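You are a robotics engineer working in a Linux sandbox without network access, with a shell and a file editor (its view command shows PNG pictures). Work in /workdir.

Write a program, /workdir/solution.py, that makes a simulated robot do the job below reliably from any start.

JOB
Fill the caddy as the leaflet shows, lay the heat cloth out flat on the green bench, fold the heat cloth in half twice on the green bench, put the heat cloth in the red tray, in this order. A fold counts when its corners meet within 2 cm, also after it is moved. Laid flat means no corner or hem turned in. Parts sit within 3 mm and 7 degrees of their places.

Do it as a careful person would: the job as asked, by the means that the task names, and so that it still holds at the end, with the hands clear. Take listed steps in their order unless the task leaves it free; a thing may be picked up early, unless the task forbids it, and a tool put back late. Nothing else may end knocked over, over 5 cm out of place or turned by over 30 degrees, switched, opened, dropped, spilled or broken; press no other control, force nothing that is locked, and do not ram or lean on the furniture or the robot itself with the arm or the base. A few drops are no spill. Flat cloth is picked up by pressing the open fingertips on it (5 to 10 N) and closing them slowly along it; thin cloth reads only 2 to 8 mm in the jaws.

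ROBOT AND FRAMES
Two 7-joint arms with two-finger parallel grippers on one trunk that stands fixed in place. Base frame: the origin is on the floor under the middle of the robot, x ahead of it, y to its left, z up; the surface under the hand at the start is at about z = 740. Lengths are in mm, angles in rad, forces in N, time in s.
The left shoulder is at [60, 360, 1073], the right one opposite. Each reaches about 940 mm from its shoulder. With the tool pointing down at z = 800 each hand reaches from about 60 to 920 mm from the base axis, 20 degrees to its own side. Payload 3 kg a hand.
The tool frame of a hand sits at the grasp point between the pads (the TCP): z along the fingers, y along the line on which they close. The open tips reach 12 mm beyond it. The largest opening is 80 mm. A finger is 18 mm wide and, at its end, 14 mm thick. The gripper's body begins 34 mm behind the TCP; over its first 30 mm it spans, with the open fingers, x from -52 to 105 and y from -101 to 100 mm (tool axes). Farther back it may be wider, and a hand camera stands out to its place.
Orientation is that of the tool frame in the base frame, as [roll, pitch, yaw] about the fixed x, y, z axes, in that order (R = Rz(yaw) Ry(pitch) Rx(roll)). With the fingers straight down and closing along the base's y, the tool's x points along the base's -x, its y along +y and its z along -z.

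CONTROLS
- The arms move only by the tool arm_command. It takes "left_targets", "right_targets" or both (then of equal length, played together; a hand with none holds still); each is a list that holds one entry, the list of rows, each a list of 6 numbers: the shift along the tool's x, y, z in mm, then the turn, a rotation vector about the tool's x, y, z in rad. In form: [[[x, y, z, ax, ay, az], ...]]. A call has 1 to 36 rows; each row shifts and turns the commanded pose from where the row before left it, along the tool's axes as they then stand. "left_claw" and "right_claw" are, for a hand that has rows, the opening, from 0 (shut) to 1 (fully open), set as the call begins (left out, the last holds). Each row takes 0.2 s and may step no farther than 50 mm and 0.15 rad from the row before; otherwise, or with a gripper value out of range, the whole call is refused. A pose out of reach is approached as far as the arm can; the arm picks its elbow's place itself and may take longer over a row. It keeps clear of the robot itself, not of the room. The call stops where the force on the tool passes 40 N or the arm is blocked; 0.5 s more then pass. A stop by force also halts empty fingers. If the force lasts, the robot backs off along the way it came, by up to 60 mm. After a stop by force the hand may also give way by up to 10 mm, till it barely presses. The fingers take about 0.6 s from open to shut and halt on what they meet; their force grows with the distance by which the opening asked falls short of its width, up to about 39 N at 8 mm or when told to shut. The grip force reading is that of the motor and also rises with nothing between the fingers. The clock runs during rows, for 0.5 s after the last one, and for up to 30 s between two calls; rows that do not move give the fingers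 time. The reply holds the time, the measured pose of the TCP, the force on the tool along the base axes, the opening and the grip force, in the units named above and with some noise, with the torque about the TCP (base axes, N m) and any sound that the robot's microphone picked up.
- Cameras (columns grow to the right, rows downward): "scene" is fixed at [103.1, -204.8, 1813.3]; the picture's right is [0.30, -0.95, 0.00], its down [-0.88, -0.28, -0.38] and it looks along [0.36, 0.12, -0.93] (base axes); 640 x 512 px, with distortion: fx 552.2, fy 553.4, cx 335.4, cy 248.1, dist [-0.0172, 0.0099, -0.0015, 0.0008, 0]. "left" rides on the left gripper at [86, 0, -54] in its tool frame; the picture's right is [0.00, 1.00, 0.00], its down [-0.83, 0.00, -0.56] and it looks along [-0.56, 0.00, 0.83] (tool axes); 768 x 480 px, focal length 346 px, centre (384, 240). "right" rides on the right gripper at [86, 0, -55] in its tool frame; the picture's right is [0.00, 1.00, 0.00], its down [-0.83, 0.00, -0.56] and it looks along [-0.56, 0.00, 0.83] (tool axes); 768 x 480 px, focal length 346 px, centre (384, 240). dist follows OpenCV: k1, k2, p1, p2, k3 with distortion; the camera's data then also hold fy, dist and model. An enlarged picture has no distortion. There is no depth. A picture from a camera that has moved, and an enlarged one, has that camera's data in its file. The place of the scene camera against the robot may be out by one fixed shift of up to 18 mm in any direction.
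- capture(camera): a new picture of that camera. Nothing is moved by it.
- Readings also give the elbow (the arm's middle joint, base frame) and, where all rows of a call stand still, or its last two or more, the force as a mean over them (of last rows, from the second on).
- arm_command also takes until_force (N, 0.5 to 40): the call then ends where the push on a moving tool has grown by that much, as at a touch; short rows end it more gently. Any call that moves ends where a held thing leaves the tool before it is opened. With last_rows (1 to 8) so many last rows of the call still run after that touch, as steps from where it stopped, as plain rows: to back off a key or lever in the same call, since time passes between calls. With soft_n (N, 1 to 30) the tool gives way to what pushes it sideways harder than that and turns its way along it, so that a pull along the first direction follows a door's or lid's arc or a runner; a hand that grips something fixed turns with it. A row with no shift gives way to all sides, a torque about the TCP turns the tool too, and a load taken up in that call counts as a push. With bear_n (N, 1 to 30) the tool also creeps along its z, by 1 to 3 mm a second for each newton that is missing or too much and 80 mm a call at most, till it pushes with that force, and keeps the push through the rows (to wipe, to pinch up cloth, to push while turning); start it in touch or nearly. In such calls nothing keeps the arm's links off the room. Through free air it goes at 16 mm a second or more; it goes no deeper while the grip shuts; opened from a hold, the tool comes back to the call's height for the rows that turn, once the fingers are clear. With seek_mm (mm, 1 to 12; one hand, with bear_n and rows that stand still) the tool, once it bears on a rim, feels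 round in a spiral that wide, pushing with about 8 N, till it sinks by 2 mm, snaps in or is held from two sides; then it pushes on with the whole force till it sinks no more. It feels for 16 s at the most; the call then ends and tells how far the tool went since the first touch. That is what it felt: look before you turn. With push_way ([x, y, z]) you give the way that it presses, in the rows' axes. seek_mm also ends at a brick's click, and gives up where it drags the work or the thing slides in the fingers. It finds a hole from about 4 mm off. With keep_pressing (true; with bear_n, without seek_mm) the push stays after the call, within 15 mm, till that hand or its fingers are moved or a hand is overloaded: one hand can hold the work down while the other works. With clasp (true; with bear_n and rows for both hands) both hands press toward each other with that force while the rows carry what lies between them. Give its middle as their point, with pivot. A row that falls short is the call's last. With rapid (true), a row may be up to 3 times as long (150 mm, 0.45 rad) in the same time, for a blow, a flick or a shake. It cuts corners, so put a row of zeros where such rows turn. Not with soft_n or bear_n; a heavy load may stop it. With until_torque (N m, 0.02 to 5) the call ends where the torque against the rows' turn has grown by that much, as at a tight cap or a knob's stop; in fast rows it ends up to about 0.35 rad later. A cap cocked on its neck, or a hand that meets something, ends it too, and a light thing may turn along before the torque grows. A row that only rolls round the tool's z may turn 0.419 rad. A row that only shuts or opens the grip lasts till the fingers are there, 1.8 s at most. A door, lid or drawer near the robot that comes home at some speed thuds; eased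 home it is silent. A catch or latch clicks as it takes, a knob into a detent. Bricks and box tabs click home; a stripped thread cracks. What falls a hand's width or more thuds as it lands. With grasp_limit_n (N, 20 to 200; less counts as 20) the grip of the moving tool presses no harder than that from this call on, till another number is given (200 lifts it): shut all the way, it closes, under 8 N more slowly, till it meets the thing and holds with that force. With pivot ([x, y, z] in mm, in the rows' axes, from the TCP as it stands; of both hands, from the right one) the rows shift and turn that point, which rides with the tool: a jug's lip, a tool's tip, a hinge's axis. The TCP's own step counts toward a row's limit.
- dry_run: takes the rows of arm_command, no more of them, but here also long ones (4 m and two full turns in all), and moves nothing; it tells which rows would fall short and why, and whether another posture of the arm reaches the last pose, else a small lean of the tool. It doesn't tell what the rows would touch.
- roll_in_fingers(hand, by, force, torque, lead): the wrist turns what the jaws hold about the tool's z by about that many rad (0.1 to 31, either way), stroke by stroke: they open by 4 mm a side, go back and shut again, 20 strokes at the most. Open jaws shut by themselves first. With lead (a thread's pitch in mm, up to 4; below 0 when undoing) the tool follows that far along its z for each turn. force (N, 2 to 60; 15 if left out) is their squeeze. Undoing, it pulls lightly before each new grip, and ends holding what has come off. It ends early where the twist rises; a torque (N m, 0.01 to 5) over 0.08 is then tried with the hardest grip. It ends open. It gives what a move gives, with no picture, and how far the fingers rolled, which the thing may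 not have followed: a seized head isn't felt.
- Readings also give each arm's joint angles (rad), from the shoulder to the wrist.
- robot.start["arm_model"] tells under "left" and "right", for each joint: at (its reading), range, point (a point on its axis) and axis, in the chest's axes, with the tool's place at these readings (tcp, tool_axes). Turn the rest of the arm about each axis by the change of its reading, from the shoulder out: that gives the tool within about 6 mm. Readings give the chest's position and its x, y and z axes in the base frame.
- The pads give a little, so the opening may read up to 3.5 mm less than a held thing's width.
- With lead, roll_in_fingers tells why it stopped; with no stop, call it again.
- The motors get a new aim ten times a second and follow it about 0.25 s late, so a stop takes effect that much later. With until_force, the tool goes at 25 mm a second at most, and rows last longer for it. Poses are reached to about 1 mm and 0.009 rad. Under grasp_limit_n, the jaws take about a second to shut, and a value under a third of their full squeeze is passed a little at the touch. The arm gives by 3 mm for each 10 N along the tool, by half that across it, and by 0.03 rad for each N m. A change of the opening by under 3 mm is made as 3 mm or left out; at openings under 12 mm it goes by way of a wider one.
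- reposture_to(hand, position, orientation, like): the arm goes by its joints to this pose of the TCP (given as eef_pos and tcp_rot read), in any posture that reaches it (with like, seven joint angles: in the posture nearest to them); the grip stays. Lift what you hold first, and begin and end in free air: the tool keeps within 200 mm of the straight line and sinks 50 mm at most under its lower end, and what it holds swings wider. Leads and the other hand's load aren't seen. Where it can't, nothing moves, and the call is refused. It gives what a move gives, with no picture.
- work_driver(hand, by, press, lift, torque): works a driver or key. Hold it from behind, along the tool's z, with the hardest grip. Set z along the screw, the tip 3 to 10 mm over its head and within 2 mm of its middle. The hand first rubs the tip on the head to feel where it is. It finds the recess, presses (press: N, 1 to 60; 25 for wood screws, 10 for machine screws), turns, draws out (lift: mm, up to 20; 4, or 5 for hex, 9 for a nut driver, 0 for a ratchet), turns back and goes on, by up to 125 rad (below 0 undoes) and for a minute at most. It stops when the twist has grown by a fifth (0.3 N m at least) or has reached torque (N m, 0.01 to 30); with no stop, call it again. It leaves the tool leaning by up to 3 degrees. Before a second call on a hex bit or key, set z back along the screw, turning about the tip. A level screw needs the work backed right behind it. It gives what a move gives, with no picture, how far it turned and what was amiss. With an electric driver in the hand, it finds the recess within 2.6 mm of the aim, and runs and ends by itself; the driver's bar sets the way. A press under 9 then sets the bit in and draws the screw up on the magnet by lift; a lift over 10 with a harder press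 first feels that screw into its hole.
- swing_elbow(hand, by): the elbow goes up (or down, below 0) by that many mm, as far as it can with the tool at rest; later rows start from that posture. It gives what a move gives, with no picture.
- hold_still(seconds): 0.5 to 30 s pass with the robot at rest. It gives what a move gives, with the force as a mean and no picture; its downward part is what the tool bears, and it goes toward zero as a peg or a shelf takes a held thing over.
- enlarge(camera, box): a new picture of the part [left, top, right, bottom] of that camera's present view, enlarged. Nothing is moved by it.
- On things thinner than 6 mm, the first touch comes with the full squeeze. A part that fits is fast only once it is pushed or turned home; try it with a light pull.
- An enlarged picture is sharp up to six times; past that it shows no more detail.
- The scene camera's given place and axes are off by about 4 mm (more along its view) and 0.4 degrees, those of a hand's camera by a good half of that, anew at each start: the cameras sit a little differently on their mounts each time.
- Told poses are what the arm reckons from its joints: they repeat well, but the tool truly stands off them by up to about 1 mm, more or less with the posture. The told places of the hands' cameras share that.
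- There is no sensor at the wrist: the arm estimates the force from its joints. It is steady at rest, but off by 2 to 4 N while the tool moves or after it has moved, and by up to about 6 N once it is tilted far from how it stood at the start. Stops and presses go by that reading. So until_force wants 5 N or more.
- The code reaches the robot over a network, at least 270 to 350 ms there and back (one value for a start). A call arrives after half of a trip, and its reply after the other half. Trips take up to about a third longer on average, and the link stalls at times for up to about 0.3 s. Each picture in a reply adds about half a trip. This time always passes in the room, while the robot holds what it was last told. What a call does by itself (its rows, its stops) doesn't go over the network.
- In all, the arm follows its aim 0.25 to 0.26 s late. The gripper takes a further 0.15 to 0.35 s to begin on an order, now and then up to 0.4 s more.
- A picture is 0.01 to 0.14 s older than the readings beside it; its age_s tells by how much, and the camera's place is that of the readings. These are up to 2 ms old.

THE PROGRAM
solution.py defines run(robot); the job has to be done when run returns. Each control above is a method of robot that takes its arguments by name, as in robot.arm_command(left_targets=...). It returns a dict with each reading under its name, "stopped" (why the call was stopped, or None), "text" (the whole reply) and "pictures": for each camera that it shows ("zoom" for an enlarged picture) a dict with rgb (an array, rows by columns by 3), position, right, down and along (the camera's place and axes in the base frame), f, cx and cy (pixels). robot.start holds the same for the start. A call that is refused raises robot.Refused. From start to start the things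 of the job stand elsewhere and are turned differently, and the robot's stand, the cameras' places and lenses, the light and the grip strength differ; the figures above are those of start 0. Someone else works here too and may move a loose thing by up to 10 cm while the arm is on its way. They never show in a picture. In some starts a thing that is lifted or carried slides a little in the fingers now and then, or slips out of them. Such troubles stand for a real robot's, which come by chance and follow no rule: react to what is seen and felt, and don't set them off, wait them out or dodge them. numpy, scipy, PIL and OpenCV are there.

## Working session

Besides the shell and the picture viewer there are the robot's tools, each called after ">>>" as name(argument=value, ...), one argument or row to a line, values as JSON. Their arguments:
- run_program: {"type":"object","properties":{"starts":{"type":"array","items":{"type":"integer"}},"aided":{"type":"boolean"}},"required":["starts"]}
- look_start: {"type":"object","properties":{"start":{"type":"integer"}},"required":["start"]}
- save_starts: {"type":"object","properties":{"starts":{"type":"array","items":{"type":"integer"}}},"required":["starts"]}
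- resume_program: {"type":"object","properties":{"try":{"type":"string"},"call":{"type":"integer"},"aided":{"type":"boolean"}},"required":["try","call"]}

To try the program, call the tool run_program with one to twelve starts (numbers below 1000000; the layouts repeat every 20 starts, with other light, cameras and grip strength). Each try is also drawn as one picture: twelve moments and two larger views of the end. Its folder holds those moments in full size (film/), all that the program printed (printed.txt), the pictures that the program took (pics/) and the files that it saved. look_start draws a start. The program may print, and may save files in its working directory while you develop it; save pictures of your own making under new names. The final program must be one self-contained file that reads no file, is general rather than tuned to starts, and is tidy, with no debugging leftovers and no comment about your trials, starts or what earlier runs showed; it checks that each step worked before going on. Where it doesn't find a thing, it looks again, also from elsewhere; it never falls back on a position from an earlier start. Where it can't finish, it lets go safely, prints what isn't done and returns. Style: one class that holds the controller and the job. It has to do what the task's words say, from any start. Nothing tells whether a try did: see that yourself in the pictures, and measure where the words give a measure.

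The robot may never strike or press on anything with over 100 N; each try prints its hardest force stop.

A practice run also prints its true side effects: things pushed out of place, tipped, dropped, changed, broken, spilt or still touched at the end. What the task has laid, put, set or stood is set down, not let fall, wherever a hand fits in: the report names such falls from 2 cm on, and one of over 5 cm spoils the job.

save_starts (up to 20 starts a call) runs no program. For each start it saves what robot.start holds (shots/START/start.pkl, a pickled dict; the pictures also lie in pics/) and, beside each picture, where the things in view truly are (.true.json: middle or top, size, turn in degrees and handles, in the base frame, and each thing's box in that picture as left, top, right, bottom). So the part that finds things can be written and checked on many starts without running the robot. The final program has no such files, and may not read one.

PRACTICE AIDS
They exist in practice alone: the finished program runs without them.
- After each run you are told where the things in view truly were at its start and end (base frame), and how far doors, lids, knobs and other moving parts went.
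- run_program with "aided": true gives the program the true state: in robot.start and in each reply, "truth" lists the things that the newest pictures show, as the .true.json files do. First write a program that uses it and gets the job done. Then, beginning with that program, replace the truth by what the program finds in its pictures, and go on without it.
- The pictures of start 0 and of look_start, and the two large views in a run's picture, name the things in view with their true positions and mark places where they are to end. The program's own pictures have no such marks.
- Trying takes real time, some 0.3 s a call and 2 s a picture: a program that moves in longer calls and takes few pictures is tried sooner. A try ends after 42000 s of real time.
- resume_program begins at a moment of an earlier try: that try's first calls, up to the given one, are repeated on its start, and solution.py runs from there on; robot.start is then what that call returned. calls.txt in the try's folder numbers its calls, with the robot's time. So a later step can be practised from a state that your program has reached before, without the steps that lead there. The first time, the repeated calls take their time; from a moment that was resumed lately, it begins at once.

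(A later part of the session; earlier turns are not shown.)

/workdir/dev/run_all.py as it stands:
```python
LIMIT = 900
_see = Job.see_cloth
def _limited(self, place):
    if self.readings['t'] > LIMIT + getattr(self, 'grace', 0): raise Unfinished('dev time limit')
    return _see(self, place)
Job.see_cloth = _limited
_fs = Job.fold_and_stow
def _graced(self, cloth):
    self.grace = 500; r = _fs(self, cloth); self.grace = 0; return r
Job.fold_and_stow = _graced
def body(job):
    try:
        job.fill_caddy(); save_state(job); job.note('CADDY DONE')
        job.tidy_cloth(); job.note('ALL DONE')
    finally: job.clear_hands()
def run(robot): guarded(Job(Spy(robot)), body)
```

View /workdir/v/m.png

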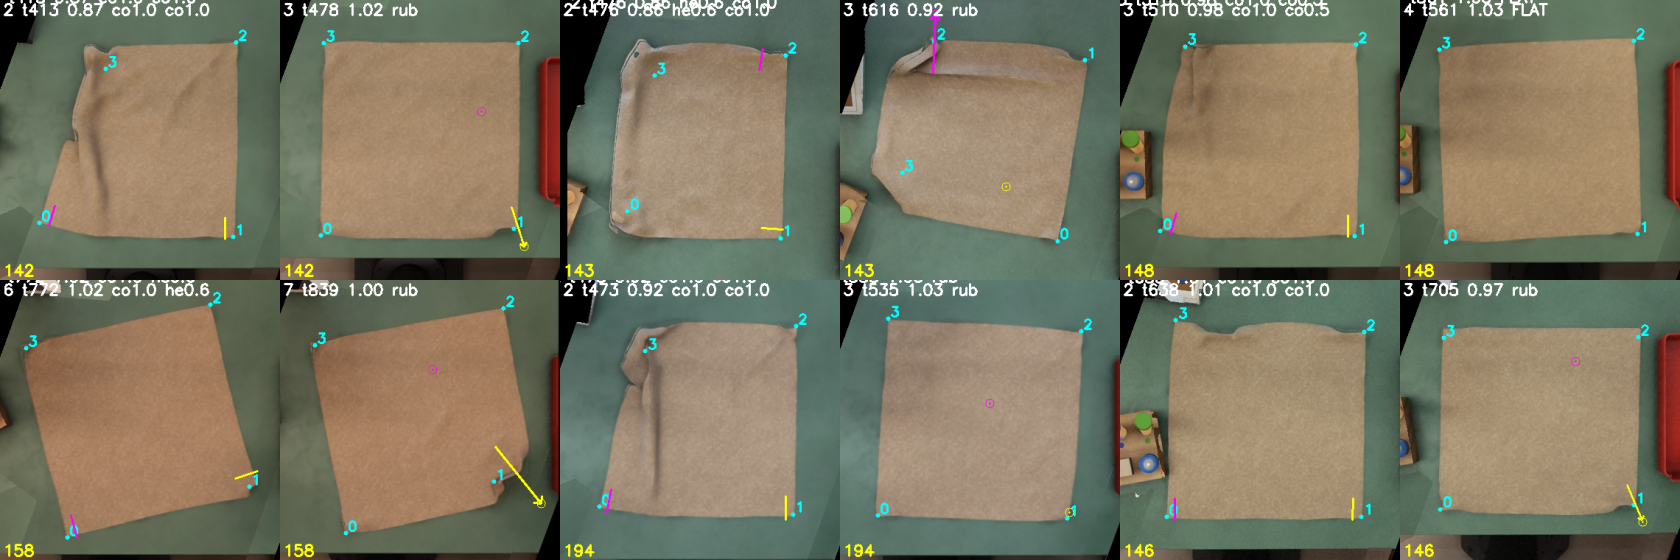

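```bash
cd /workdir && wc -l src/*.py dev/hooks.py dev/run_all.py && cat src/70_fold.py
```

```text
   501 src/10_vision.py
   164 src/20_hand.py
   192 src/30_cloth_vision.py
   307 src/35_cloth_plans.py
   174 src/40_control.py
   307 src/50_caddy.py
   276 src/60_cloth.py
   182 src/70_fold.py
   111 dev/hooks.py
    16 dev/run_all.py
  2230 total

    # ------------------------------------------------------------ folding the cloth

    def lay_folded(self, paths, legs):
        """Lead the held cloth along paths, in legs of (poses, step, rest). False if it was lost or the way was barred."""
        first = 0
        for count, step, rest in legs:
            if not all(map(self.has_cloth, paths)):
                self.put_cloth_down()
                return False
            if not self.move({hand: path[first:first + count] for hand, path in paths.items()}, step=step, rest=rest):
                self.put_cloth_down()
                return False
            first += count
            self.stack(paths, first)
        return True

    def halve(self, cloth):
        """Make the first fold: lift the cloth by its middle line and lay the hanging halves down together.

        Gives the pose at which it was laid, which points at the crease. None if it failed.
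        """
        hands = list(SHOULDERS)
        plan = self.approach(halving_plans(find_middles(cloth)[0], self.free_room, self.obstacles()))
        self.show(cloth, plan, 'HALVE')
        if plan is None:
            self.relay(cloth, find_holds(cloth))
            return None
        self.note('halve to', plan.place, self.mark('inner', plan.below))
        if len(self.pinch(plan.poses, dict.fromkeys(hands, 4))) < 2:
            self.undo_pinch(plan.poses, 45)
            self.rise(hands)
            return None
        if not self.lay_folded(plan.paths, ((1, 15, 0), (2, 25, 4), (2, 35, 0), (2, 18, 0))):
            return None
        self.grip(hands, 30, rows=2)
        self.move({hand: path[7] for hand, path in plan.paths.items()}, step=5)
        self.grip(hands, 0, rows=2)
        self.move({hand: path[8:] for hand, path in plan.paths.items()}, step=3, rest=2)
        self.note('ironed', self.truth())
        self.rise(hands)
        return plan.place

    def quarter(self, cloth, crease):
        """Make the second fold, with one hand at the first crease, where a pinch takes both layers.

        It ends beside the tray's own place and points at it. Gives the plan, or None if it failed.
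        """
        middle, inward = side_toward(cloth, crease)
        tracks = drawing_tracks(self.bench[:, 0].min(), self.tray_home, self.room_at)
        plan = self.approach(plan for lean in (22, 11, 33, 0)
                             for plan in quartering_plans(middle, inward, tracks, lean, self.obstacles())[:12])
        self.show(cloth, plan, 'QUARTER')
        if plan is None:
            return None
        hand, = plan.poses
        self.note('quarter to', plan.place, hand, plan.poses[hand], plan.paths[hand][2], self.mark('lower', plan.poses[hand][3] - plan.paths[hand][2][3], plan))
        for nearer, force in ((0, 7), (4, 9), (7, 7)):
            poses = {hand: plan.poses[hand] - np.r_[inward * nearer, 0, 0, 0, 0]}
            if self.pinch(poses, {hand: 10}, force) and 2.8 < self.width(hand) < 6.5:
                break
            self.undo_pinch(poses, 42)
        else:
            self.rise([hand])
            return None
        if not self.lay_folded(plan.paths, ((2, 15, 0), (1, 25, 6), (1, 20, 0), (2, 18, 0), (8, 14, 0), (5, 4, 3))):
            return None
        self.release([hand], 18)
        self.note('quartered', self.truth())
        return plan

    def is_folded(self, cloth, length, slack, crease):
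        """Whether the cloth is a neat rectangle of half its width and a length, with some slack for loose creases."""
        corners, tips, _ = find_corners(cloth)
        sides = np.sort(norm(np.roll(corners, -1, 0) - corners))
        self.note('FOLDED', length, sides, norm(tips - corners), [height_near(cloth, t - w * 8, 8, 50) for t, w in zip(tips, _)], self.truth())
        self.show(cloth, None, f'{sides.round()}')
        excess = sides - np.repeat((CLOTH / 2, length), 2)
        loose = (corners - cloth.centre) @ heading(crease) < -55
        return excess.min() > -12 and excess.max() < slack and (norm(tips - corners) < np.where(loose, 16, 40)).all()

    def stow(self, cloth, angle, twist):
        """Take the folded cloth by the fin at its closed corner, and draw it over the rim into the tray."""
        corners = fit_quadrangle(cloth.outline)
        corner, outward = corners[(corners @ heading(angle)).argmax()], -side_toward(cloth, angle + twist)[1]
        angle = bearing(outward) - twist
        foot = corner - heading(angle - twist) * 19 - outward * 14
        self.note('fin', foot, 'corner', corner, 'angle', angle)
        plans = []
        for turn in range(-450, 451, 180):
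            grip = tool_pose(foot, BENCH + 17.5, bearing(outward) + turn)
            path = stowing_path(grip, angle, self.tray)
            plans.append(Record(poses={'right': grip + np.r_[outward * 12, -1.5, 0, 0, 0]}, paths={'right': path}, grip=grip,
                                pinches={'right': Record(place=foot, along=bearing(outward) + 90, opening=36)},
                                cost=strain('right', path).max() + 0.3 * np.abs(path[:, 3] - 45).max()))
        plan = self.approach(sorted(plans, key=lambda plan: plan.cost)[:2])
        self.show(cloth, plan, 'STOW')
        if plan is None:
            return None
        pose, path = plan.poses['right'], plan.paths['right']
        if self.move({'right': pose + (0, 0, 25, 0, 0, 0)}, step=20) and self.move({'right': pose}, step=5, rest=2):
            for opening, back in ((24, 5), (13, 10)):
                self.move({'right': pose - np.r_[outward * back, 0, 0, 0, 0]}, step=3, opening=opening, rest=1)
            self.move({'right': plan.grip}, step=3, rest=1)
            self.shut(['right'])
            self.note('fin held', self.width('right'), self.truth())
        drawn = (self.has_cloth('right') and self.width('right') > 2.8 and self.move({'right': path[:-1]}, step=16)
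                 and self.has_cloth('right') and self.move({'right': path[-1]}, step=6, rest=1))
        self.note('drawn', drawn, self.width('right'), self.truth(), path[-1])
        self.release(['right'], 18)
        return angle + path[-1, 3] - plan.grip[3] if drawn else None

    def slide_tray(self, goal):
        """Push the tray sideways to a place, by its left wall, with the open fingers."""
        shift = turned(goal[:2] - self.tray[:2], -self.tray[2])[1]
        if abs(shift) < 15:
            return
        way = np.sign(shift)
        start, end, clear = (tool_pose(placed((0, 113 - 11 * way + y), self.tray), BENCH + 26, self.tray[2] + 90)
                             for y in (-20 * way, shift, shift - 8 * way))
        self.park('left')
        self.reach('right', raised(start, 830), 950, 70)
        if self.move({'right': start}, step=5, until_force=10):
            self.move({'right': [end, clear]}, step=8)
        self.rise(['right'])
        self.see_tray()
        self.note('tray', self.tray, goal)

    def make_room(self):
        """Choose where to spread the cloth; if the bench is crowded, slide the tray aside for a while."""
        if work_square(self.free_room, self.obstacles())[1] < 32:
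            self.slide_tray(placed((0, -90), self.tray_home))
        self.square, room = work_square(self.free_room, self.obstacles())
        self.note('square', self.square, room, self.tray)

    def fold_and_stow(self, cloth):
        """Fold the flat cloth twice and put it in the tray. False as soon as a step has gone wrong."""
        place = self.halve(cloth)
        if place is None:
            return False
        cloth = self.see_cloth(place[:2])
        plan = self.is_folded(cloth, CLOTH, 18, place[2]) and self.quarter(cloth, place[2])
        if not plan:
            cloth = self.see_cloth(place[:2])
            self.unfold(cloth, place[2] + 180)
            return False
        place, angle = plan.place[:2], plan.place[2]
        self.slide_tray(self.tray_home)
        cloth = self.see_cloth(place)
        if not self.is_folded(cloth, CLOTH / 2, 25, angle):
            self.unfold(cloth, angle + 180)
            return False
        angle = self.stow(cloth, angle, plan.twist)
        if angle is None:
            return False
        self.see_tray()
        cloth = self.see_cloth(self.tray[:2])
        return self.is_folded(cloth, CLOTH / 2, 25, angle) and np.abs(turned(cloth.outline - self.tray[:2], -self.tray[2])).max() < 118

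    def tidy_cloth(self):
        """Spread the cloth, fold it twice and put it in the tray. After a mishap, spread it anew."""
        self.see_tray()
        for hand in SHOULDERS:
            self.align_camera(hand)
        self.see_tray()
        self.tray_home = self.tray
        for attempt in range(5):
            self.note('ATTEMPT', attempt)
            self.make_room()
            cloth = self.spread_cloth(24)
            save_state(self)
            if self.fold_and_stow(cloth):
                return
        raise Unfinished('the cloth is not folded and in the tray')

    def clear_hands(self):
        """Set down whatever is still held, bring the tray back to its place, and take the hands away."""
        if self.square is not None:
            self.put_cloth_down()
            self.slide_tray(self.tray_home)
        for hand in SHOULDERS:
            self.park(hand)
```

```bash
cd /workdir && cat src/30_cloth_vision.py
```

```text
# ---------------------------------------------------------------- seeing the cloth

CLOTH = 330.0
CLOTH_TOP = BENCH + 1.5


def height_map(views, cells):
    """The height of the surface over each cell, from where the grain of the views agrees best."""
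    def smooth(image, width):
        return cv2.GaussianBlur(image, (0, 0), width)

    grains = []
    for view in views:
        grey = np.log(view.rgb.mean(-1) + 10)
        grain = smooth(grey, 0.8) - smooth(grey, 3.0)
        grains.append(np.dstack([grain / np.sqrt(smooth(grain ** 2, 3.0) + 1e-5), view.free]))
    levels = np.r_[np.arange(-3, 15, 1.0), np.arange(15, 70, 2.0)]
    agreement = []
    for level in levels:
        seen = [sample(view, grain, at(cells, BENCH + level)) for view, grain in zip(views, grains)]
        pairs = [(one[..., 1] * other[..., 1], one[..., 0] * other[..., 0]) for one, other in combinations(seen, 2)]
        agreement.append(smooth(sum(free * match for free, match in pairs), 3.0)
                         / np.maximum(smooth(sum(free for free, _ in pairs), 3.0), 0.5))
    return np.float32(levels[np.argmax(agreement, 0)]), np.max(agreement, 0)


def mounting_shift(views, cells):
    """How far a camera is out sideways, from two views that it took at one place, half a turn apart."""
    points, step = at(cells, CLOTH_TOP), cells[1, 0, 0] - cells[0, 0, 0]
    first, second = (cv2.GaussianBlur(blend([view], 'bench', points)[0], (0, 0), 2) for view in views)
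    free = grown(blend(views, 'bench', points)[1] > 1.99, -12)
    with suppress(cv2.error):
        warp = cv2.findTransformECC(first, second, np.eye(2, 3, dtype=np.float32), cv2.MOTION_TRANSLATION,
                                    (3, 50, 1e-5), np.uint8(free), 5)[1]
        return np.clip(warp[::-1, 2] * step @ views[0].axes[:2, :2] / 2, -9, 9)
    return np.zeros(2)


def outline_of(mask, cells, spacing=2.0):
    """The border of a mask as evenly spaced points, counterclockwise."""
    border = max(cv2.findContours(np.uint8(mask), cv2.RETR_EXTERNAL, cv2.CHAIN_APPROX_NONE)[0], key=len)[:, 0]
    points = cells[border[:, 1], border[:, 0]]
    points = sum(np.roll(points, shift, 0) * weight for shift, weight in ((-1, 0.25), (0, 0.5), (1, 0.25)))
    if cv2.contourArea(np.float32(points), oriented=True) < 0:
        points = points[::-1]
    lengths = np.r_[0, np.cumsum(norm(np.diff(points, axis=0)))]
    return np.column_stack([np.interp(np.arange(0, lengths[-1], spacing), lengths, axis) for axis in points.T])


def find_cloth(views, cells, allowed):
    """The cloth as the views show it: its mask, heights, outline and share of its full area. Or None."""
    step = cells[1, 0, 0] - cells[0, 0, 0]
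    colour, _ = blend(views, 'cloth', at(cells, CLOTH_TOP))
    mask = largest(opened(binary_fill_holes((colour > 0.6) & allowed), 2 / step))
    if mask.sum() * step ** 2 < 0.05 * CLOTH ** 2:
        return None
    heights = cv2.medianBlur(height_map(views, cells)[0], 5)
    return Record(cells=cells, mask=mask, heights=heights, outline=outline_of(mask, cells),
                  centre=cells[mask].mean(0), share=mask.sum() * step ** 2 / CLOTH ** 2)


def value_at(cloth, values, points):
    """The values of a map of the cloth's cells at points."""
    indices = (points - cloth.cells[0, 0]) / (cloth.cells[1, 0, 0] - cloth.cells[0, 0, 0])
    return map_coordinates(np.float32(values), np.moveaxis(indices, -1, 0), order=1)


def height_near(cloth, place, radius, percentile=70):
    near = cloth.mask & (norm(cloth.cells - place) < radius)
    return float(np.percentile(cloth.heights[near], percentile)) if near.any() else 0.0


def meeting(first, second):
    """Where two lines meet, each given by a point and a direction."""
    normal = across(second[1])
    slope = first[1] @ normal
    return first[0] + first[1] * ((second[0] - first[0]) @ normal) / (slope if abs(slope) > 1e-6 else 1e-6)


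def find_holds(cloth):
    """The places of the outline at which the cloth may be taken: its tips, and where it runs straight.

    Each has the directions of its hems, ahead and back, and a worth that is highest for a true corner.
    """
    outline = cloth.outline
    back, ahead = (np.roll(outline, shift, 0) - outline for shift in (11, -11))
    angles = (bearing(back.T) - bearing(ahead.T)) % 360
    tips = (angles == minimum_filter1d(angles, 21, mode='wrap')) & (angles < 125)
    straight = (np.abs(angles - 180) < 25) & (np.arange(len(outline)) % 7 == 0)
    holds = []
    for index in np.flatnonzero(tips | straight):
        place = outline[index]
        if tips[index]:
            arms = [outline[(index + way * np.arange(4, 17)) % len(outline)] for way in (1, -1)]
            lines = [(arm.mean(0), unit(arm[-5:].mean(0) - arm[:5].mean(0))) for arm in arms]
            hems, blunt = [way for _, way in lines], norm(meeting(*lines) - place)
            bend = max(np.ptp((arm - point) @ across(way)) for arm, (point, way) in zip(arms, lines))
            worth = (np.interp(angles[index], (45, 75, 103, 125), (0.4, 1, 1, 0.4))
                     * np.interp(bend, (2, 8), (1, 0.6)) * np.interp(blunt, (3, 9), (1, 0.6)))
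            place = meeting(*lines) if blunt < 4 else place
        else:
            hems = unit(ahead[index] - back[index]) * [[1], [-1]]
            worth = np.interp(abs(angles[index] - 180), (8, 25), (0.6, 0.45))
        holds.append(Record(place=place, hems=hems, worth=worth, angle=angles[index], along=2.0 * index))
    return holds


def fit_quadrangle(outline):
    """The corners, counterclockwise, of the four-sided shape that an outline follows."""
    corners = cv2.boxPoints(cv2.minAreaRect(np.float32(outline))).astype(float)
    if cv2.contourArea(np.float32(corners), oriented=True) < 0:
        corners = corners[::-1]
    for reach in (25, 8, 4):
        lines = []
        for start, end in zip(corners, np.roll(corners, -1, 0)):
            way, length = unit(end - start), norm(end - start)
            along, inside = (outline - start) @ way, (outline - start) @ across(way)
            near = (along > 20) & (along < length - 20) & (np.abs(inside) < reach)
            slope, offset = np.polyfit(along[near], inside[near], 1) if near.sum() > 20 else (0, 0)
            lines.append((start + across(way) * offset, unit(way + across(way) * slope)))
        corners = np.array([meeting(lines[index - 1], lines[index]) for index in range(4)])
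    return corners


def find_corners(cloth):
    """The corners of a cloth that lies four-sided: where each should be, its true tip, and the way out."""
    corners = fit_quadrangle(cloth.outline)
    sides = unit(np.roll(corners, -1, 0) - corners)
    ways = unit(np.roll(sides, 1, 0) - sides)
    return corners, cloth.outline[(cloth.outline @ ways.T).argmax(0)], ways


def find_middles(cloth):
    """The middle of each side of a cloth that lies four-sided, halfway between its tips, and the ways in."""
    tips = find_corners(cloth)[1]
    ways = unit(np.roll(tips, -1, 0) - tips)
    middles = (np.roll(tips, -1, 0) + tips) / 2
    for middle, way in zip(middles, ways):
        along, inside = (cloth.outline - middle) @ way, (cloth.outline - middle) @ across(way)
        middle += across(way) * np.median(inside[np.argsort(np.abs(along) + np.abs(inside) / 4)[:9]])
    return middles, across(ways)


def side_toward(cloth, direction):
    """The middle of the side of the cloth that faces a direction, and the way in from there."""
    middles, ways = find_middles(cloth)
    index = (ways @ heading(direction)).argmin()
    return middles[index], ways[index]


def flaw_at(cloth, place, way, lack):
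    """What is amiss at a place on the outline: how much cloth is lacking there, and how far it stands up.

    It is a tent if it also stands up well inside the hem's proper line, and a curl otherwise.
    """
    edge, behind = (height_near(cloth, place - way * depth, 6, 50) for depth in (6, max(25 - lack, 10)))
    thickness = height_near(cloth, place - way * 8, 20)
    height, tent = min(max(edge, behind), 2 * thickness + 3), behind > 8 and thickness > 6.5
    high = cloth.mask & (norm(cloth.cells - place) < 36) & (cloth.heights > 0.75 * height)
    if tent and high.any():
        place = place + across(way) * ((cloth.cells[high].mean(0) - place) @ across(way))
    return Record(place=place, way=way, lack=lack, height=height, tent=tent, thickness=thickness)


def find_flaws(cloth):
    """Where the cloth falls short of a full square or stands up, worst first.

    Of two opposite hems that may be the cause of a lack, the one that is turned in is the thicker.
    """
    tree, (corners, tips, ways) = KDTree(cloth.outline), find_corners(cloth)
    ends = np.where(norm(tips - corners)[:, None] > 9, corners, tips)
    sides = np.roll(ends, -1, 0) - ends
    lacks = np.maximum(CLOTH - 2 - norm(sides), 0)
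    shares = np.linspace(0.1, 0.9, 17)[:, None]
    flaws = []
    for index, (corner, end, side) in enumerate(zip(corners, ends, sides)):
        outward = -across(unit(side))
        hem = end + side * shares + outward * np.interp(shares, (0, 1), lacks[[index - 1, index - 3]])
        for points, way, (most, highest) in ((corner[None], ways[index], (9, 8.5)), (hem, outward, (10, 14))):
            depths, nearest = tree.query(points)
            depths *= value_at(cloth, cloth.mask, points) < 0.5
            found = [flaw_at(cloth, place, unit(point - place + 10 * way) if depth else way, depth)
                     for point, place, depth in zip(points, cloth.outline[nearest], depths)]
            sizes = np.array([max(flaw.lack / most, flaw.height / highest) for flaw in found])
            weights = np.cumsum(sizes ** 3 * (sizes > 1))
            if weights[-1]:
                flaws.append(found[np.searchsorted(weights, weights[-1] / 2)])
    flaws = [flaw for flaw in flaws if flaw.thickness > 4.5 or not any(
        flaw.way @ other.way < -0.95 and other.thickness >= flaw.thickness + 2 for other in flaws)]
    return sorted(flaws, key=lambda flaw: -max(flaw.lack, flaw.height) * min(flaw.thickness + 1, 8))
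```

```bash
cd /workdir && cat src/35_cloth_plans.py
```

```text
# ---------------------------------------------------------------- planning for the cloth
# A pinch has a place, an opening, and the direction along which it raises a ridge of cloth.

FINGERTIP = np.array([0.0, 0.0, 12.0])
HANG = 1120.0   # height from which the cloth hangs free
INSET = 15.0    # how far from a side of the cloth the fingers take it
STAND = 160.0   # x of the front of the robot's own stand


def hem_pinch(cloth, hold, side):
    """The pinch that takes a hold by its hem ahead (side 1) or back (-1). It is worth more on flat cloth.

    One fingertip stands on the bench, and the other draws the hem up against it.
    """
    hem = hold.hems[int(side < 0)]
    inward = across(hem) * side
    place = hold.place + hem * (hold.angle < 125) * (INSET + max(90 - hold.angle, 0) / 3)
    edge = (cloth.outline - place) @ np.transpose([hem, inward])
    place = place + inward * (15 + edge[(np.abs(edge) < (11, 6)).all(1), 1].min(initial=0))
    under = place + grid((-7, -7), (8, 30), 7).reshape(-1, 2) @ [hem, inward]
    heights = np.where(value_at(cloth, cloth.mask, under) > 0.5, value_at(cloth, cloth.heights, under), 25)
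    return Record(place=place, along=bearing(hem), opening=39, roll=2.0 * side, kind='corner' if hold.angle < 125 else 'hem',
                  worth=hold.worth * np.interp(np.percentile(heights, 70), (5, 12, 25), (1, 0.7, 0.3)))


def hand_points(pose):
    """Points on the bulky parts of a hand."""
    body = [(x, y, -z) for x in (-27, 27) for y in range(-100, 101, 25) for z in (35, 100)]
    rest = [(x, 0, -z) for x in (-52, 106) for z in (48, 100)] + [(*point, -180) for point in ring(58, 12)[0]]
    return pose[:3] + orientation(pose).apply(body + rest)


def hands_apart(rows):
    """Whether the hands keep clear of each other in each row of their poses."""
    return all(clearance(one, 80, hand_points(other))[0] > 18 for row in rows for one, other in combinations(row, 2))


def bench_poses(hand, place, yaw, roll, opening, points):
    """The poses with the fingertips on the bench that are in reach and clear, best first, with their costs."""
    poses = np.array([
        pose_with(FINGERTIP, at(place, BENCH + np.abs(np.sin(np.radians([pitch, roll]))) @ (9, opening / 2 + 12)),
                  tool_pose(place, 0, yaw, pitch, roll)) for pitch in (0, -8, 8, -16, 16, -24, 24, 32)])
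    poses = poses[np.maximum(strain(hand, poses), strain(hand, raised(poses, 900))) < 0]
    rooms = clearance(poses, opening, points[norm(points[:, :2] - place) < 300], closing=True) if len(poses) else []
    return sorted(((pose, 0.25 * abs(pose[4]) + 0.7 * max(15 - room, 0))
                   for pose, room in zip(poses, rooms) if room > 5), key=lambda each: each[1])


def bench_pose(*arguments):
    """The best of these poses, or None, with its cost."""
    return next(iter(bench_poses(*arguments)), (None, np.inf))


def air_pose(hand, place, height, yaw, wish=(0, 0)):
    """A pose in the air, with its pitch and roll as near to a wish as the arm's reach allows."""
    leans = sorted(product(range(-40, 41, 10), repeat=2), key=lambda lean: np.hypot(*lean))
    poses = np.array([tool_pose(place, height, yaw, *np.add(wish, lean)) for lean in leans])
    return poses[np.maximum(strain(hand, poses), 0).argmin()]


def room_along(path, opening, points):
    """How near the hand comes to any of the points on its way through the poses."""
    return clearance(np.linspace(path[:-1], path[1:], 8).reshape(-1, 6), opening, points).min()


def laying_path(hand, place, yaw, back, height, points):
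    """The slanting way on which a hand lays hanging cloth down at a place, or None if it has no room."""
    for end, _ in bench_poses(hand, place, yaw, 0, 40, points):
        path = np.array([air_pose(hand, place + back * share, 765 + (height - 765) * share, yaw, end[4:])
                         for share in (1, 0.75, 0.5, 0.25)]
                        + [end + np.r_[10 * unit(back), 13, 0, 0, 0], end + (0, 0, 5, 0, 0, 0)])
        if room_along(np.vstack([path, raised(end, 900)]), 36, points) > 10:
            return path
    return None


def facing(station):
    """The poses of hands that face each other at a station: (x, y, height, direction, distance)."""
    x, y, height, angle, span = station
    return {hand: air_pose(hand, (x, y) - heading(angle + yaw) * span / 2, height, angle + yaw)
            for hand, yaw in OUTWARD.items()}


def pinch_plans(pinches, points):
    """Ways to make one or two pinches, best first: the pose of each hand, its pinch, and a cost."""
    plans = []
    for hands in (['left', 'right'], ['right', 'left']):
        held = dict(zip(hands, pinches))
        if len(held) == 2 and unit(held['left'].place - held['right'].place)[1] < -0.1:
            continue
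        options = []
        for hand, pinch in held.items():
            other = held.get(OTHER[hand])
            line = bearing(other.place - pinch.place) if other else pinch.along
            natural = OUTWARD[hand] + wrap(line - OUTWARD[hand]) + wrap(pinch.along - line)
            options.append([
                [(pose, cost + 0.08 * abs(turn) * bool(other) + 4 * (wrap(line - OUTWARD[hand] + 20) / 90) ** 2)
                 for pose, cost in bench_poses(hand, pinch.place, natural + turn, pinch.roll * (-1 if turn else 1),
                                               pinch.opening, points)] for turn in (0, -180, 180)])
        for leans in product(*options):
            for choice in sorted(product(*leans), key=lambda choice: sum(cost for _, cost in choice)):
                poses, costs = zip(*choice)
                if len(poses) == 1 or clearance(poses[0], 80, hand_points(poses[1]))[0] > 20:
                    plans.append(Record(poses=dict(zip(hands, poses)), pinches=held, cost=sum(costs)))
                    break
    return sorted(plans, key=lambda plan: plan.cost)


def spreading_plans(cloth, holds, points):
    """Ways to take the cloth by two holds that seem to be on one hem, or else by one hold, best first."""
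    firsts, seconds = ([(hold, hem_pinch(cloth, hold, side)) for hold in holds] for side in (1, -1))
    choices = [(pinch.worth - 1, [pinch]) for _, pinch in firsts + seconds]
    for (first, one), (second, other) in product(firsts, seconds):
        hem, span = (second.along - first.along) % (2.0 * len(cloth.outline)), norm(second.place - first.place)
        if hem < CLOTH + 50 and norm(other.place - one.place) > 135:
            choices.append((one.worth + other.worth + np.interp(hem / span, (1.3, 1.8), (0.8, 0))
                            + np.interp(span, (150, 230, 305, 318, 342, 360), (0, 0.2, 0.25, 0.45, 0.45, -0.4)), [one, other]))
    choices.sort(key=lambda choice: -choice[0])
    for first in range(0, len(choices), 8):
        plans = [(plan.cost - 70 * worth, plan) for worth, pinches in choices[first:first + 8]
                 for plan in pinch_plans(pinches, points)[:3]]
        yield from (plan for _, plan in sorted(plans, key=lambda each: each[0])[:6])


def pats(spots, between):
    """Stations (ahead, rise) at which shut fingertips press down gently, with their rise in between."""
    return [(spot, rise) for spot in spots for rise in (between, 4, 2.8, 1.8, 0.9, 0, 0, 0, 2, between)]


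def track(place, way, stations):
    """The points, with their heights over the bench, of stations (ahead, rise) from a place on."""
    return np.array([np.r_[place + way * ahead, rise] for ahead, rise in stations])


def smoothing(flaw, tries):
    """The track of shut fingertips that mends a flaw.

    A tent would roll under if stroked: its ridge is pressed inward and down, and then drawn out again. What is
    turned in on top opens under a light stroke, and its crease is pressed. A pleat that stays is pulled out.
    """
    if flaw.tent and flaw.lack < 20:
        ridge = min(1.2 * flaw.lack - 18, 0)
        stations = ([(ridge, flaw.height + 6), (ridge - 1, flaw.height), (0.3 * ridge - 12, 0.55 * flaw.height)]
                    + pats([-17], 3)[2:-2] + [(flaw.lack * share - 17, 0.9) for share in (0.25, 0.5, 0.75, 1)]
                    + pats([flaw.lack - 17], 5)[4:])
    elif tries and flaw.lack > 12:
        stations = pats([-20], 12)[:-2] + [(min(flaw.lack, 40) - 18, 0)]
    else:
        creases = [spot for spot in (-24, -15, -6, 3, 12) if min(flaw.lack, 20) - 30 < spot < flaw.lack - 3]
        stations = [(-flaw.lack - 28, 3.2)] + pats(creases, 3.2) + [(flaw.lack + 14, 3.2)]
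    return track(flaw.place, flaw.way, stations)


def rubbing_plans(cloth, spots, way, pinned, points):
    """Ways to lead shut fingertips along a track, best first. If asked, the other hand pins the cloth."""
    inside = cloth.cells[grown(cloth.mask, -20)]
    pins = [(inside[norm(inside - spots[0, :2] + turned(way, turn) * distance).argmin()], abs(turn) / 5)
            for turn, distance in product((0, -35, 35), (170, 230))] if pinned else []
    plans = []
    for pin, cost in pins + [(None, 100)]:
        tips = [Record(place=spot, along=bearing(way * side), opening=0, roll=0.0, kind='rub')
                for spot, side in ((spots[-1, :2], -1), (pin, 1)) if spot is not None]
        for plan in pinch_plans(tips, points)[:3]:
            plan.hand, *others = plan.poses
            plan.track = plan.poses[plan.hand] + np.pad(spots - at(spots[-1], 0), ((0, 0), (0, 3)))
            start = plan.poses[plan.hand] = plan.track[0] + (0, 0, 1.2, 0, 0, 0)
            plan.cost += cost
            if clearance(start, 0, points)[0] > 5 and all(
                    clearance(start, 0, hand_points(plan.poses[other]))[0] > 20 for other in others):
                plans.append(plan)
    return sorted(plans, key=lambda plan: plan.cost)


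def halving_paths(poses, place):
    """Each hand's way to lift the cloth, lay it at a pose, and press the new crease forward and flat.

    The way down is shallow at first, so that the hems trail, and then drags the layers no more.
    """
    stations = [(-240, 196), (-240, 171), (-82, 110), (-38, 60), (-7, 20), (0, 7),
                (2, 26), (4, 18), (11, 13), (16, 8), (19, 2)]
    left, right = poses['left'], poses['right']
    middle, turn = (left + right)[:2] / 2, wrap(place[2] + 90 - bearing(left - right), 180)
    return {hand: np.array([pose + (0, 0, 196, 0, 0, 0)] + [
        np.r_[placed((65 + ahead, 0), place) + turned(pose[:2] - middle, turn), pose[2:] + (rise, turn, 0, 0)]
        for ahead, rise in stations]) for hand, pose in poses.items()}


def ridge_pinch(middle, inward):
    """The pinch that raises a ridge square to a hem."""
    return Record(place=middle + inward * INSET, along=bearing(inward), kind='fold', opening=45, roll=0.0)


def halving_plans(middles, room_at, points):
    """Ways to pinch both ends of a middle line of the flat cloth and lay it folded at a place, best first."""
    area = np.vstack([ring(1.0, 40, square=True)[0], (0, 0)]) * (CLOTH / 4 + 45, CLOTH / 2) - (45, 0)
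    plans = [plan for ends in (middles[::2], middles[1::2])
             for plan in pinch_plans([ridge_pinch(end, unit(other - end)) for end, other in (ends, ends[::-1])], points)]
    for plan in sorted(plans, key=lambda plan: plan.cost):
        facing_angle = bearing(plan.poses['left'] - plan.poses['right']) - 90
        angles = facing_angle + np.add.outer((0, -20, 20, -45, 45, -70, 70, 90), (0, 180)).ravel()
        ways = ((place, halving_paths(plan.poses, place)) for place in resting_places(room_at, area, angles, (500, -70)))
        free = ((place, paths) for place, paths in ways if all(
            strain(hand, path).max() < 0 and room_along(path[2:7], 40, points) > 10 for hand, path in paths.items()))
        for place, paths in islice(free, 4):
            turn = wrap(place[2] - facing_angle, 180)
            yield Record(**vars(plan), place=place, paths=paths, turn=turn, below=place[2] - turn)


def drawing_tracks(front, tray, room_at):
    """Tracks (x, y, rise, turn) that draw a hanging cloth up over the bench's front edge, best first.

    They go on across the bench, and turn right till the cloth that trails behind points at the tray.
    """
    start, skew, radius, tracks = max(front - 60, (front + STAND) / 2), -55, 183, []
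    for (beside, turn), run in product(((400, 70), (370, 70), (345, 65), (330, 60), (315, 55), (300, 50)), (325, 295, 265)):
        lane, turns = tray[1] + beside, np.linspace(0, -turn, 8)
        arc = (front + run, lane) + radius * across(heading(skew + turns) - heading(skew))
        track = np.vstack([[(start, lane, 265, 0), (start, lane, 31, 0), (start + 15, lane, 16, 0)],
                           np.column_stack([arc, 16 + 0 * turns, turns]), np.r_[arc[-1] + heading(-turn) * 12, 12, -turn]])
        room = room_at(grid((front + 40, lane), (front + 260, lane + 125), 20)).min()
        tracks.append((max(10 - room, 0) - 0.05 * beside - 0.5 * turn - 0.3 * run, track))
    return sorted(tracks, key=lambda each: each[0])


def quartering_plans(middle, inward, tracks, lean, points):
    """Ways to take a halved cloth by the middle of its crease and lead it along one of the tracks, best first.

    The hand begins with a lean away from the cloth, and turns by 45 degrees as it rises. So the cloth hangs flat,
    folded again, with all its corners lowest. Drawn over an edge, its layers stay taut and do not shift on each other.
    At last the hand turns back, which bends the held end of the new crease up into a fin.
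    """
    bends = [(0, 11.4, 0.25), (0, 10.4, 0.5), (0, 9.4, 0.75), (0, 8.4, 1), (-3, 7.4, 1)]
    spot, plans = middle + inward * 17, []
    for hand, side, turns in product(SHOULDERS, (1, -1), (-360, 0, 360)):
        pinch = pose_with(FINGERTIP, at(spot, BENCH + 3.4), tool_pose(spot, 0, bearing(inward * side) + turns, -lean * side))
        lift = pinch + [np.r_[inward * 30, 120, 0, 10 * side, 0], np.r_[inward * 140, 265, 0, 45 * side, 0]]
        if strain(hand, np.vstack([pinch, raised(pinch, 900), lift])).max() > 0 or clearance(pinch, 42, points)[0] < 8:
            continue
        for (cost, track), yaw in product(tracks, (-270, -90, 90, 270)):
            end, angle, twist = track[-1, :2], track[-1, 3], 45 * side * np.sin(np.radians(yaw))
            lay = [pose_with(FINGERTIP, at(place, BENCH + rise), tool_pose(place, 0, yaw + turn, (45 - lean) * side))
                   for *place, rise, turn in track]
            bend = [pose_with(FINGERTIP, at(end + heading(angle + twist) * ahead, BENCH + rise),
                              lay[-1] + np.r_[0, 0, 0, twist, -45 * side, 0] * share) for ahead, rise, share in bends]
            slack = -strain(hand, np.vstack([pinch, lift, lay, bend])).max()
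            if slack > 0 and room_along(np.array(lay + bend[1::3]), 30, points) > 10:
                plans.append(Record(poses={hand: pinch}, paths={hand: np.vstack([lift, lay, bend])}, twist=twist,
                                    pinches={hand: Record(place=spot, along=bearing(inward), opening=42)},
                                    place=np.r_[end - heading(angle) * 88, angle],
                                    cost=cost + abs(yaw - pinch[3]) / 20 - min(slack, 60) / 2))
    return sorted(plans, key=lambda plan: plan.cost)


def stowing_path(grip, angle, tray):
    """The way on which a hand draws the folded cloth, whose diagonal has an angle, square into the tray.

    The cloth trails like a cart, and the hand turns with it. It never hangs, so its layers stay together.
    """
    knots = np.repeat(grip[:2] + grid((-240, -240), (241, 241), 20).reshape(-1, 2), 4, 0)
    corners = tray[2] + np.resize([-135, -45, 45, 135], len(knots))
    shares = np.linspace(0, 1, 21)[:, None, None]
    points = (1 - shares) ** 2 * grip[:2] + 2 * shares * (1 - shares) * knots + shares ** 2 * (tray[:2] + heading(corners) * 80)
    steps, turns, skews = np.diff(points, axis=0), [0 * corners], []
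    for step in steps:
        skews.append(wrap(bearing(step.T) - angle - turns[-1]))
        turns.append(turns[-1] + np.degrees(np.sin(np.radians(skews[-1])) * norm(step) / 150))
    rises = np.minimum(3 + norm(points - grip[:2]), 60)
    paths = grip + np.dstack([points - grip[:2], rises, turns, 0 * points])
    costs = (np.abs(wrap(angle + turns[-1] - corners)) + 0.15 * np.abs(skews).max(0) + 0.02 * norm(steps).sum(0)
             + np.maximum(strain('right', paths.reshape(-1, 6)), 0).reshape(rises.shape).max(0))
    path = paths[1:, costs.argmin()]
    return np.vstack([path, path[-1] + np.r_[heading(corners[costs.argmin()]) * 22, -54, 0, 0, 0]])


def resting_places(room_at, area, angles, wish):
    """Poses near a wish at which the points of an area have room, best first; early angles are liked better."""
    centres = grid((310, -330), (800, 200), 20).reshape(-1, 2)
    found = []
    for rank, angle in enumerate(angles):
        room = room_at(centres[:, None] + turned(area, angle)).min(1)
        costs = 0.1 * norm(centres - wish) + 2 * rank + np.interp(room, (-200, 15, 35, 70), (700, 40, 8, 0))
        found += [(cost, np.append(centre, angle)) for cost, centre in zip(costs, centres)]
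    return [pose for _, pose in sorted(found, key=lambda each: each[0])[:250]]


def work_square(room_at, points):
    """The pose at which the spread cloth has most room while both hands reach its corners, and that room."""
    centres = grid((330, -330), (800, 200), 10).reshape(-1, 2)
    area = np.vstack([ring(1.0, 56, square=True)[0], grid((-1, -1), (1.1, 1.1), 0.4).reshape(-1, 2)]) * CLOTH / 2
    spots = {hand: np.array([(-1, y), (1, y)]) * (CLOTH / 2 - INSET) for hand, y in (('left', 1), ('right', -1))}
    found = []
    for angle in range(-30, 31, 5):
        room = room_at(centres[:, None] + turned(area, angle)).min(1)
        cost = 0.2 * abs(angle) + np.interp(room, (-200, 15, 35, 70), (700, 25, 5, 0))
        for hand, corners in spots.items():
            level = norm(centres[:, None] + turned(corners, angle) - SHOULDERS[hand][:2])
            cost += 0.15 * np.maximum(level.max(1) - 680, 0) + 0.15 * np.maximum(350 - level.min(1), 0)
        found += [(cost[index], np.append(centres[index], angle), room[index]) for index in np.argsort(cost)[:40]]

    def full_cost(candidate):
        cost, pose, _ = candidate
        return cost + sum(min(bench_pose(hand, place, OUTWARD[hand] + pose[2], 0, 40, points)[1], 40)
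                          for hand, corners in spots.items() for place in placed(corners, pose))

    return min(sorted(found, key=lambda candidate: candidate[0])[:200], key=full_cost)[1:]
```

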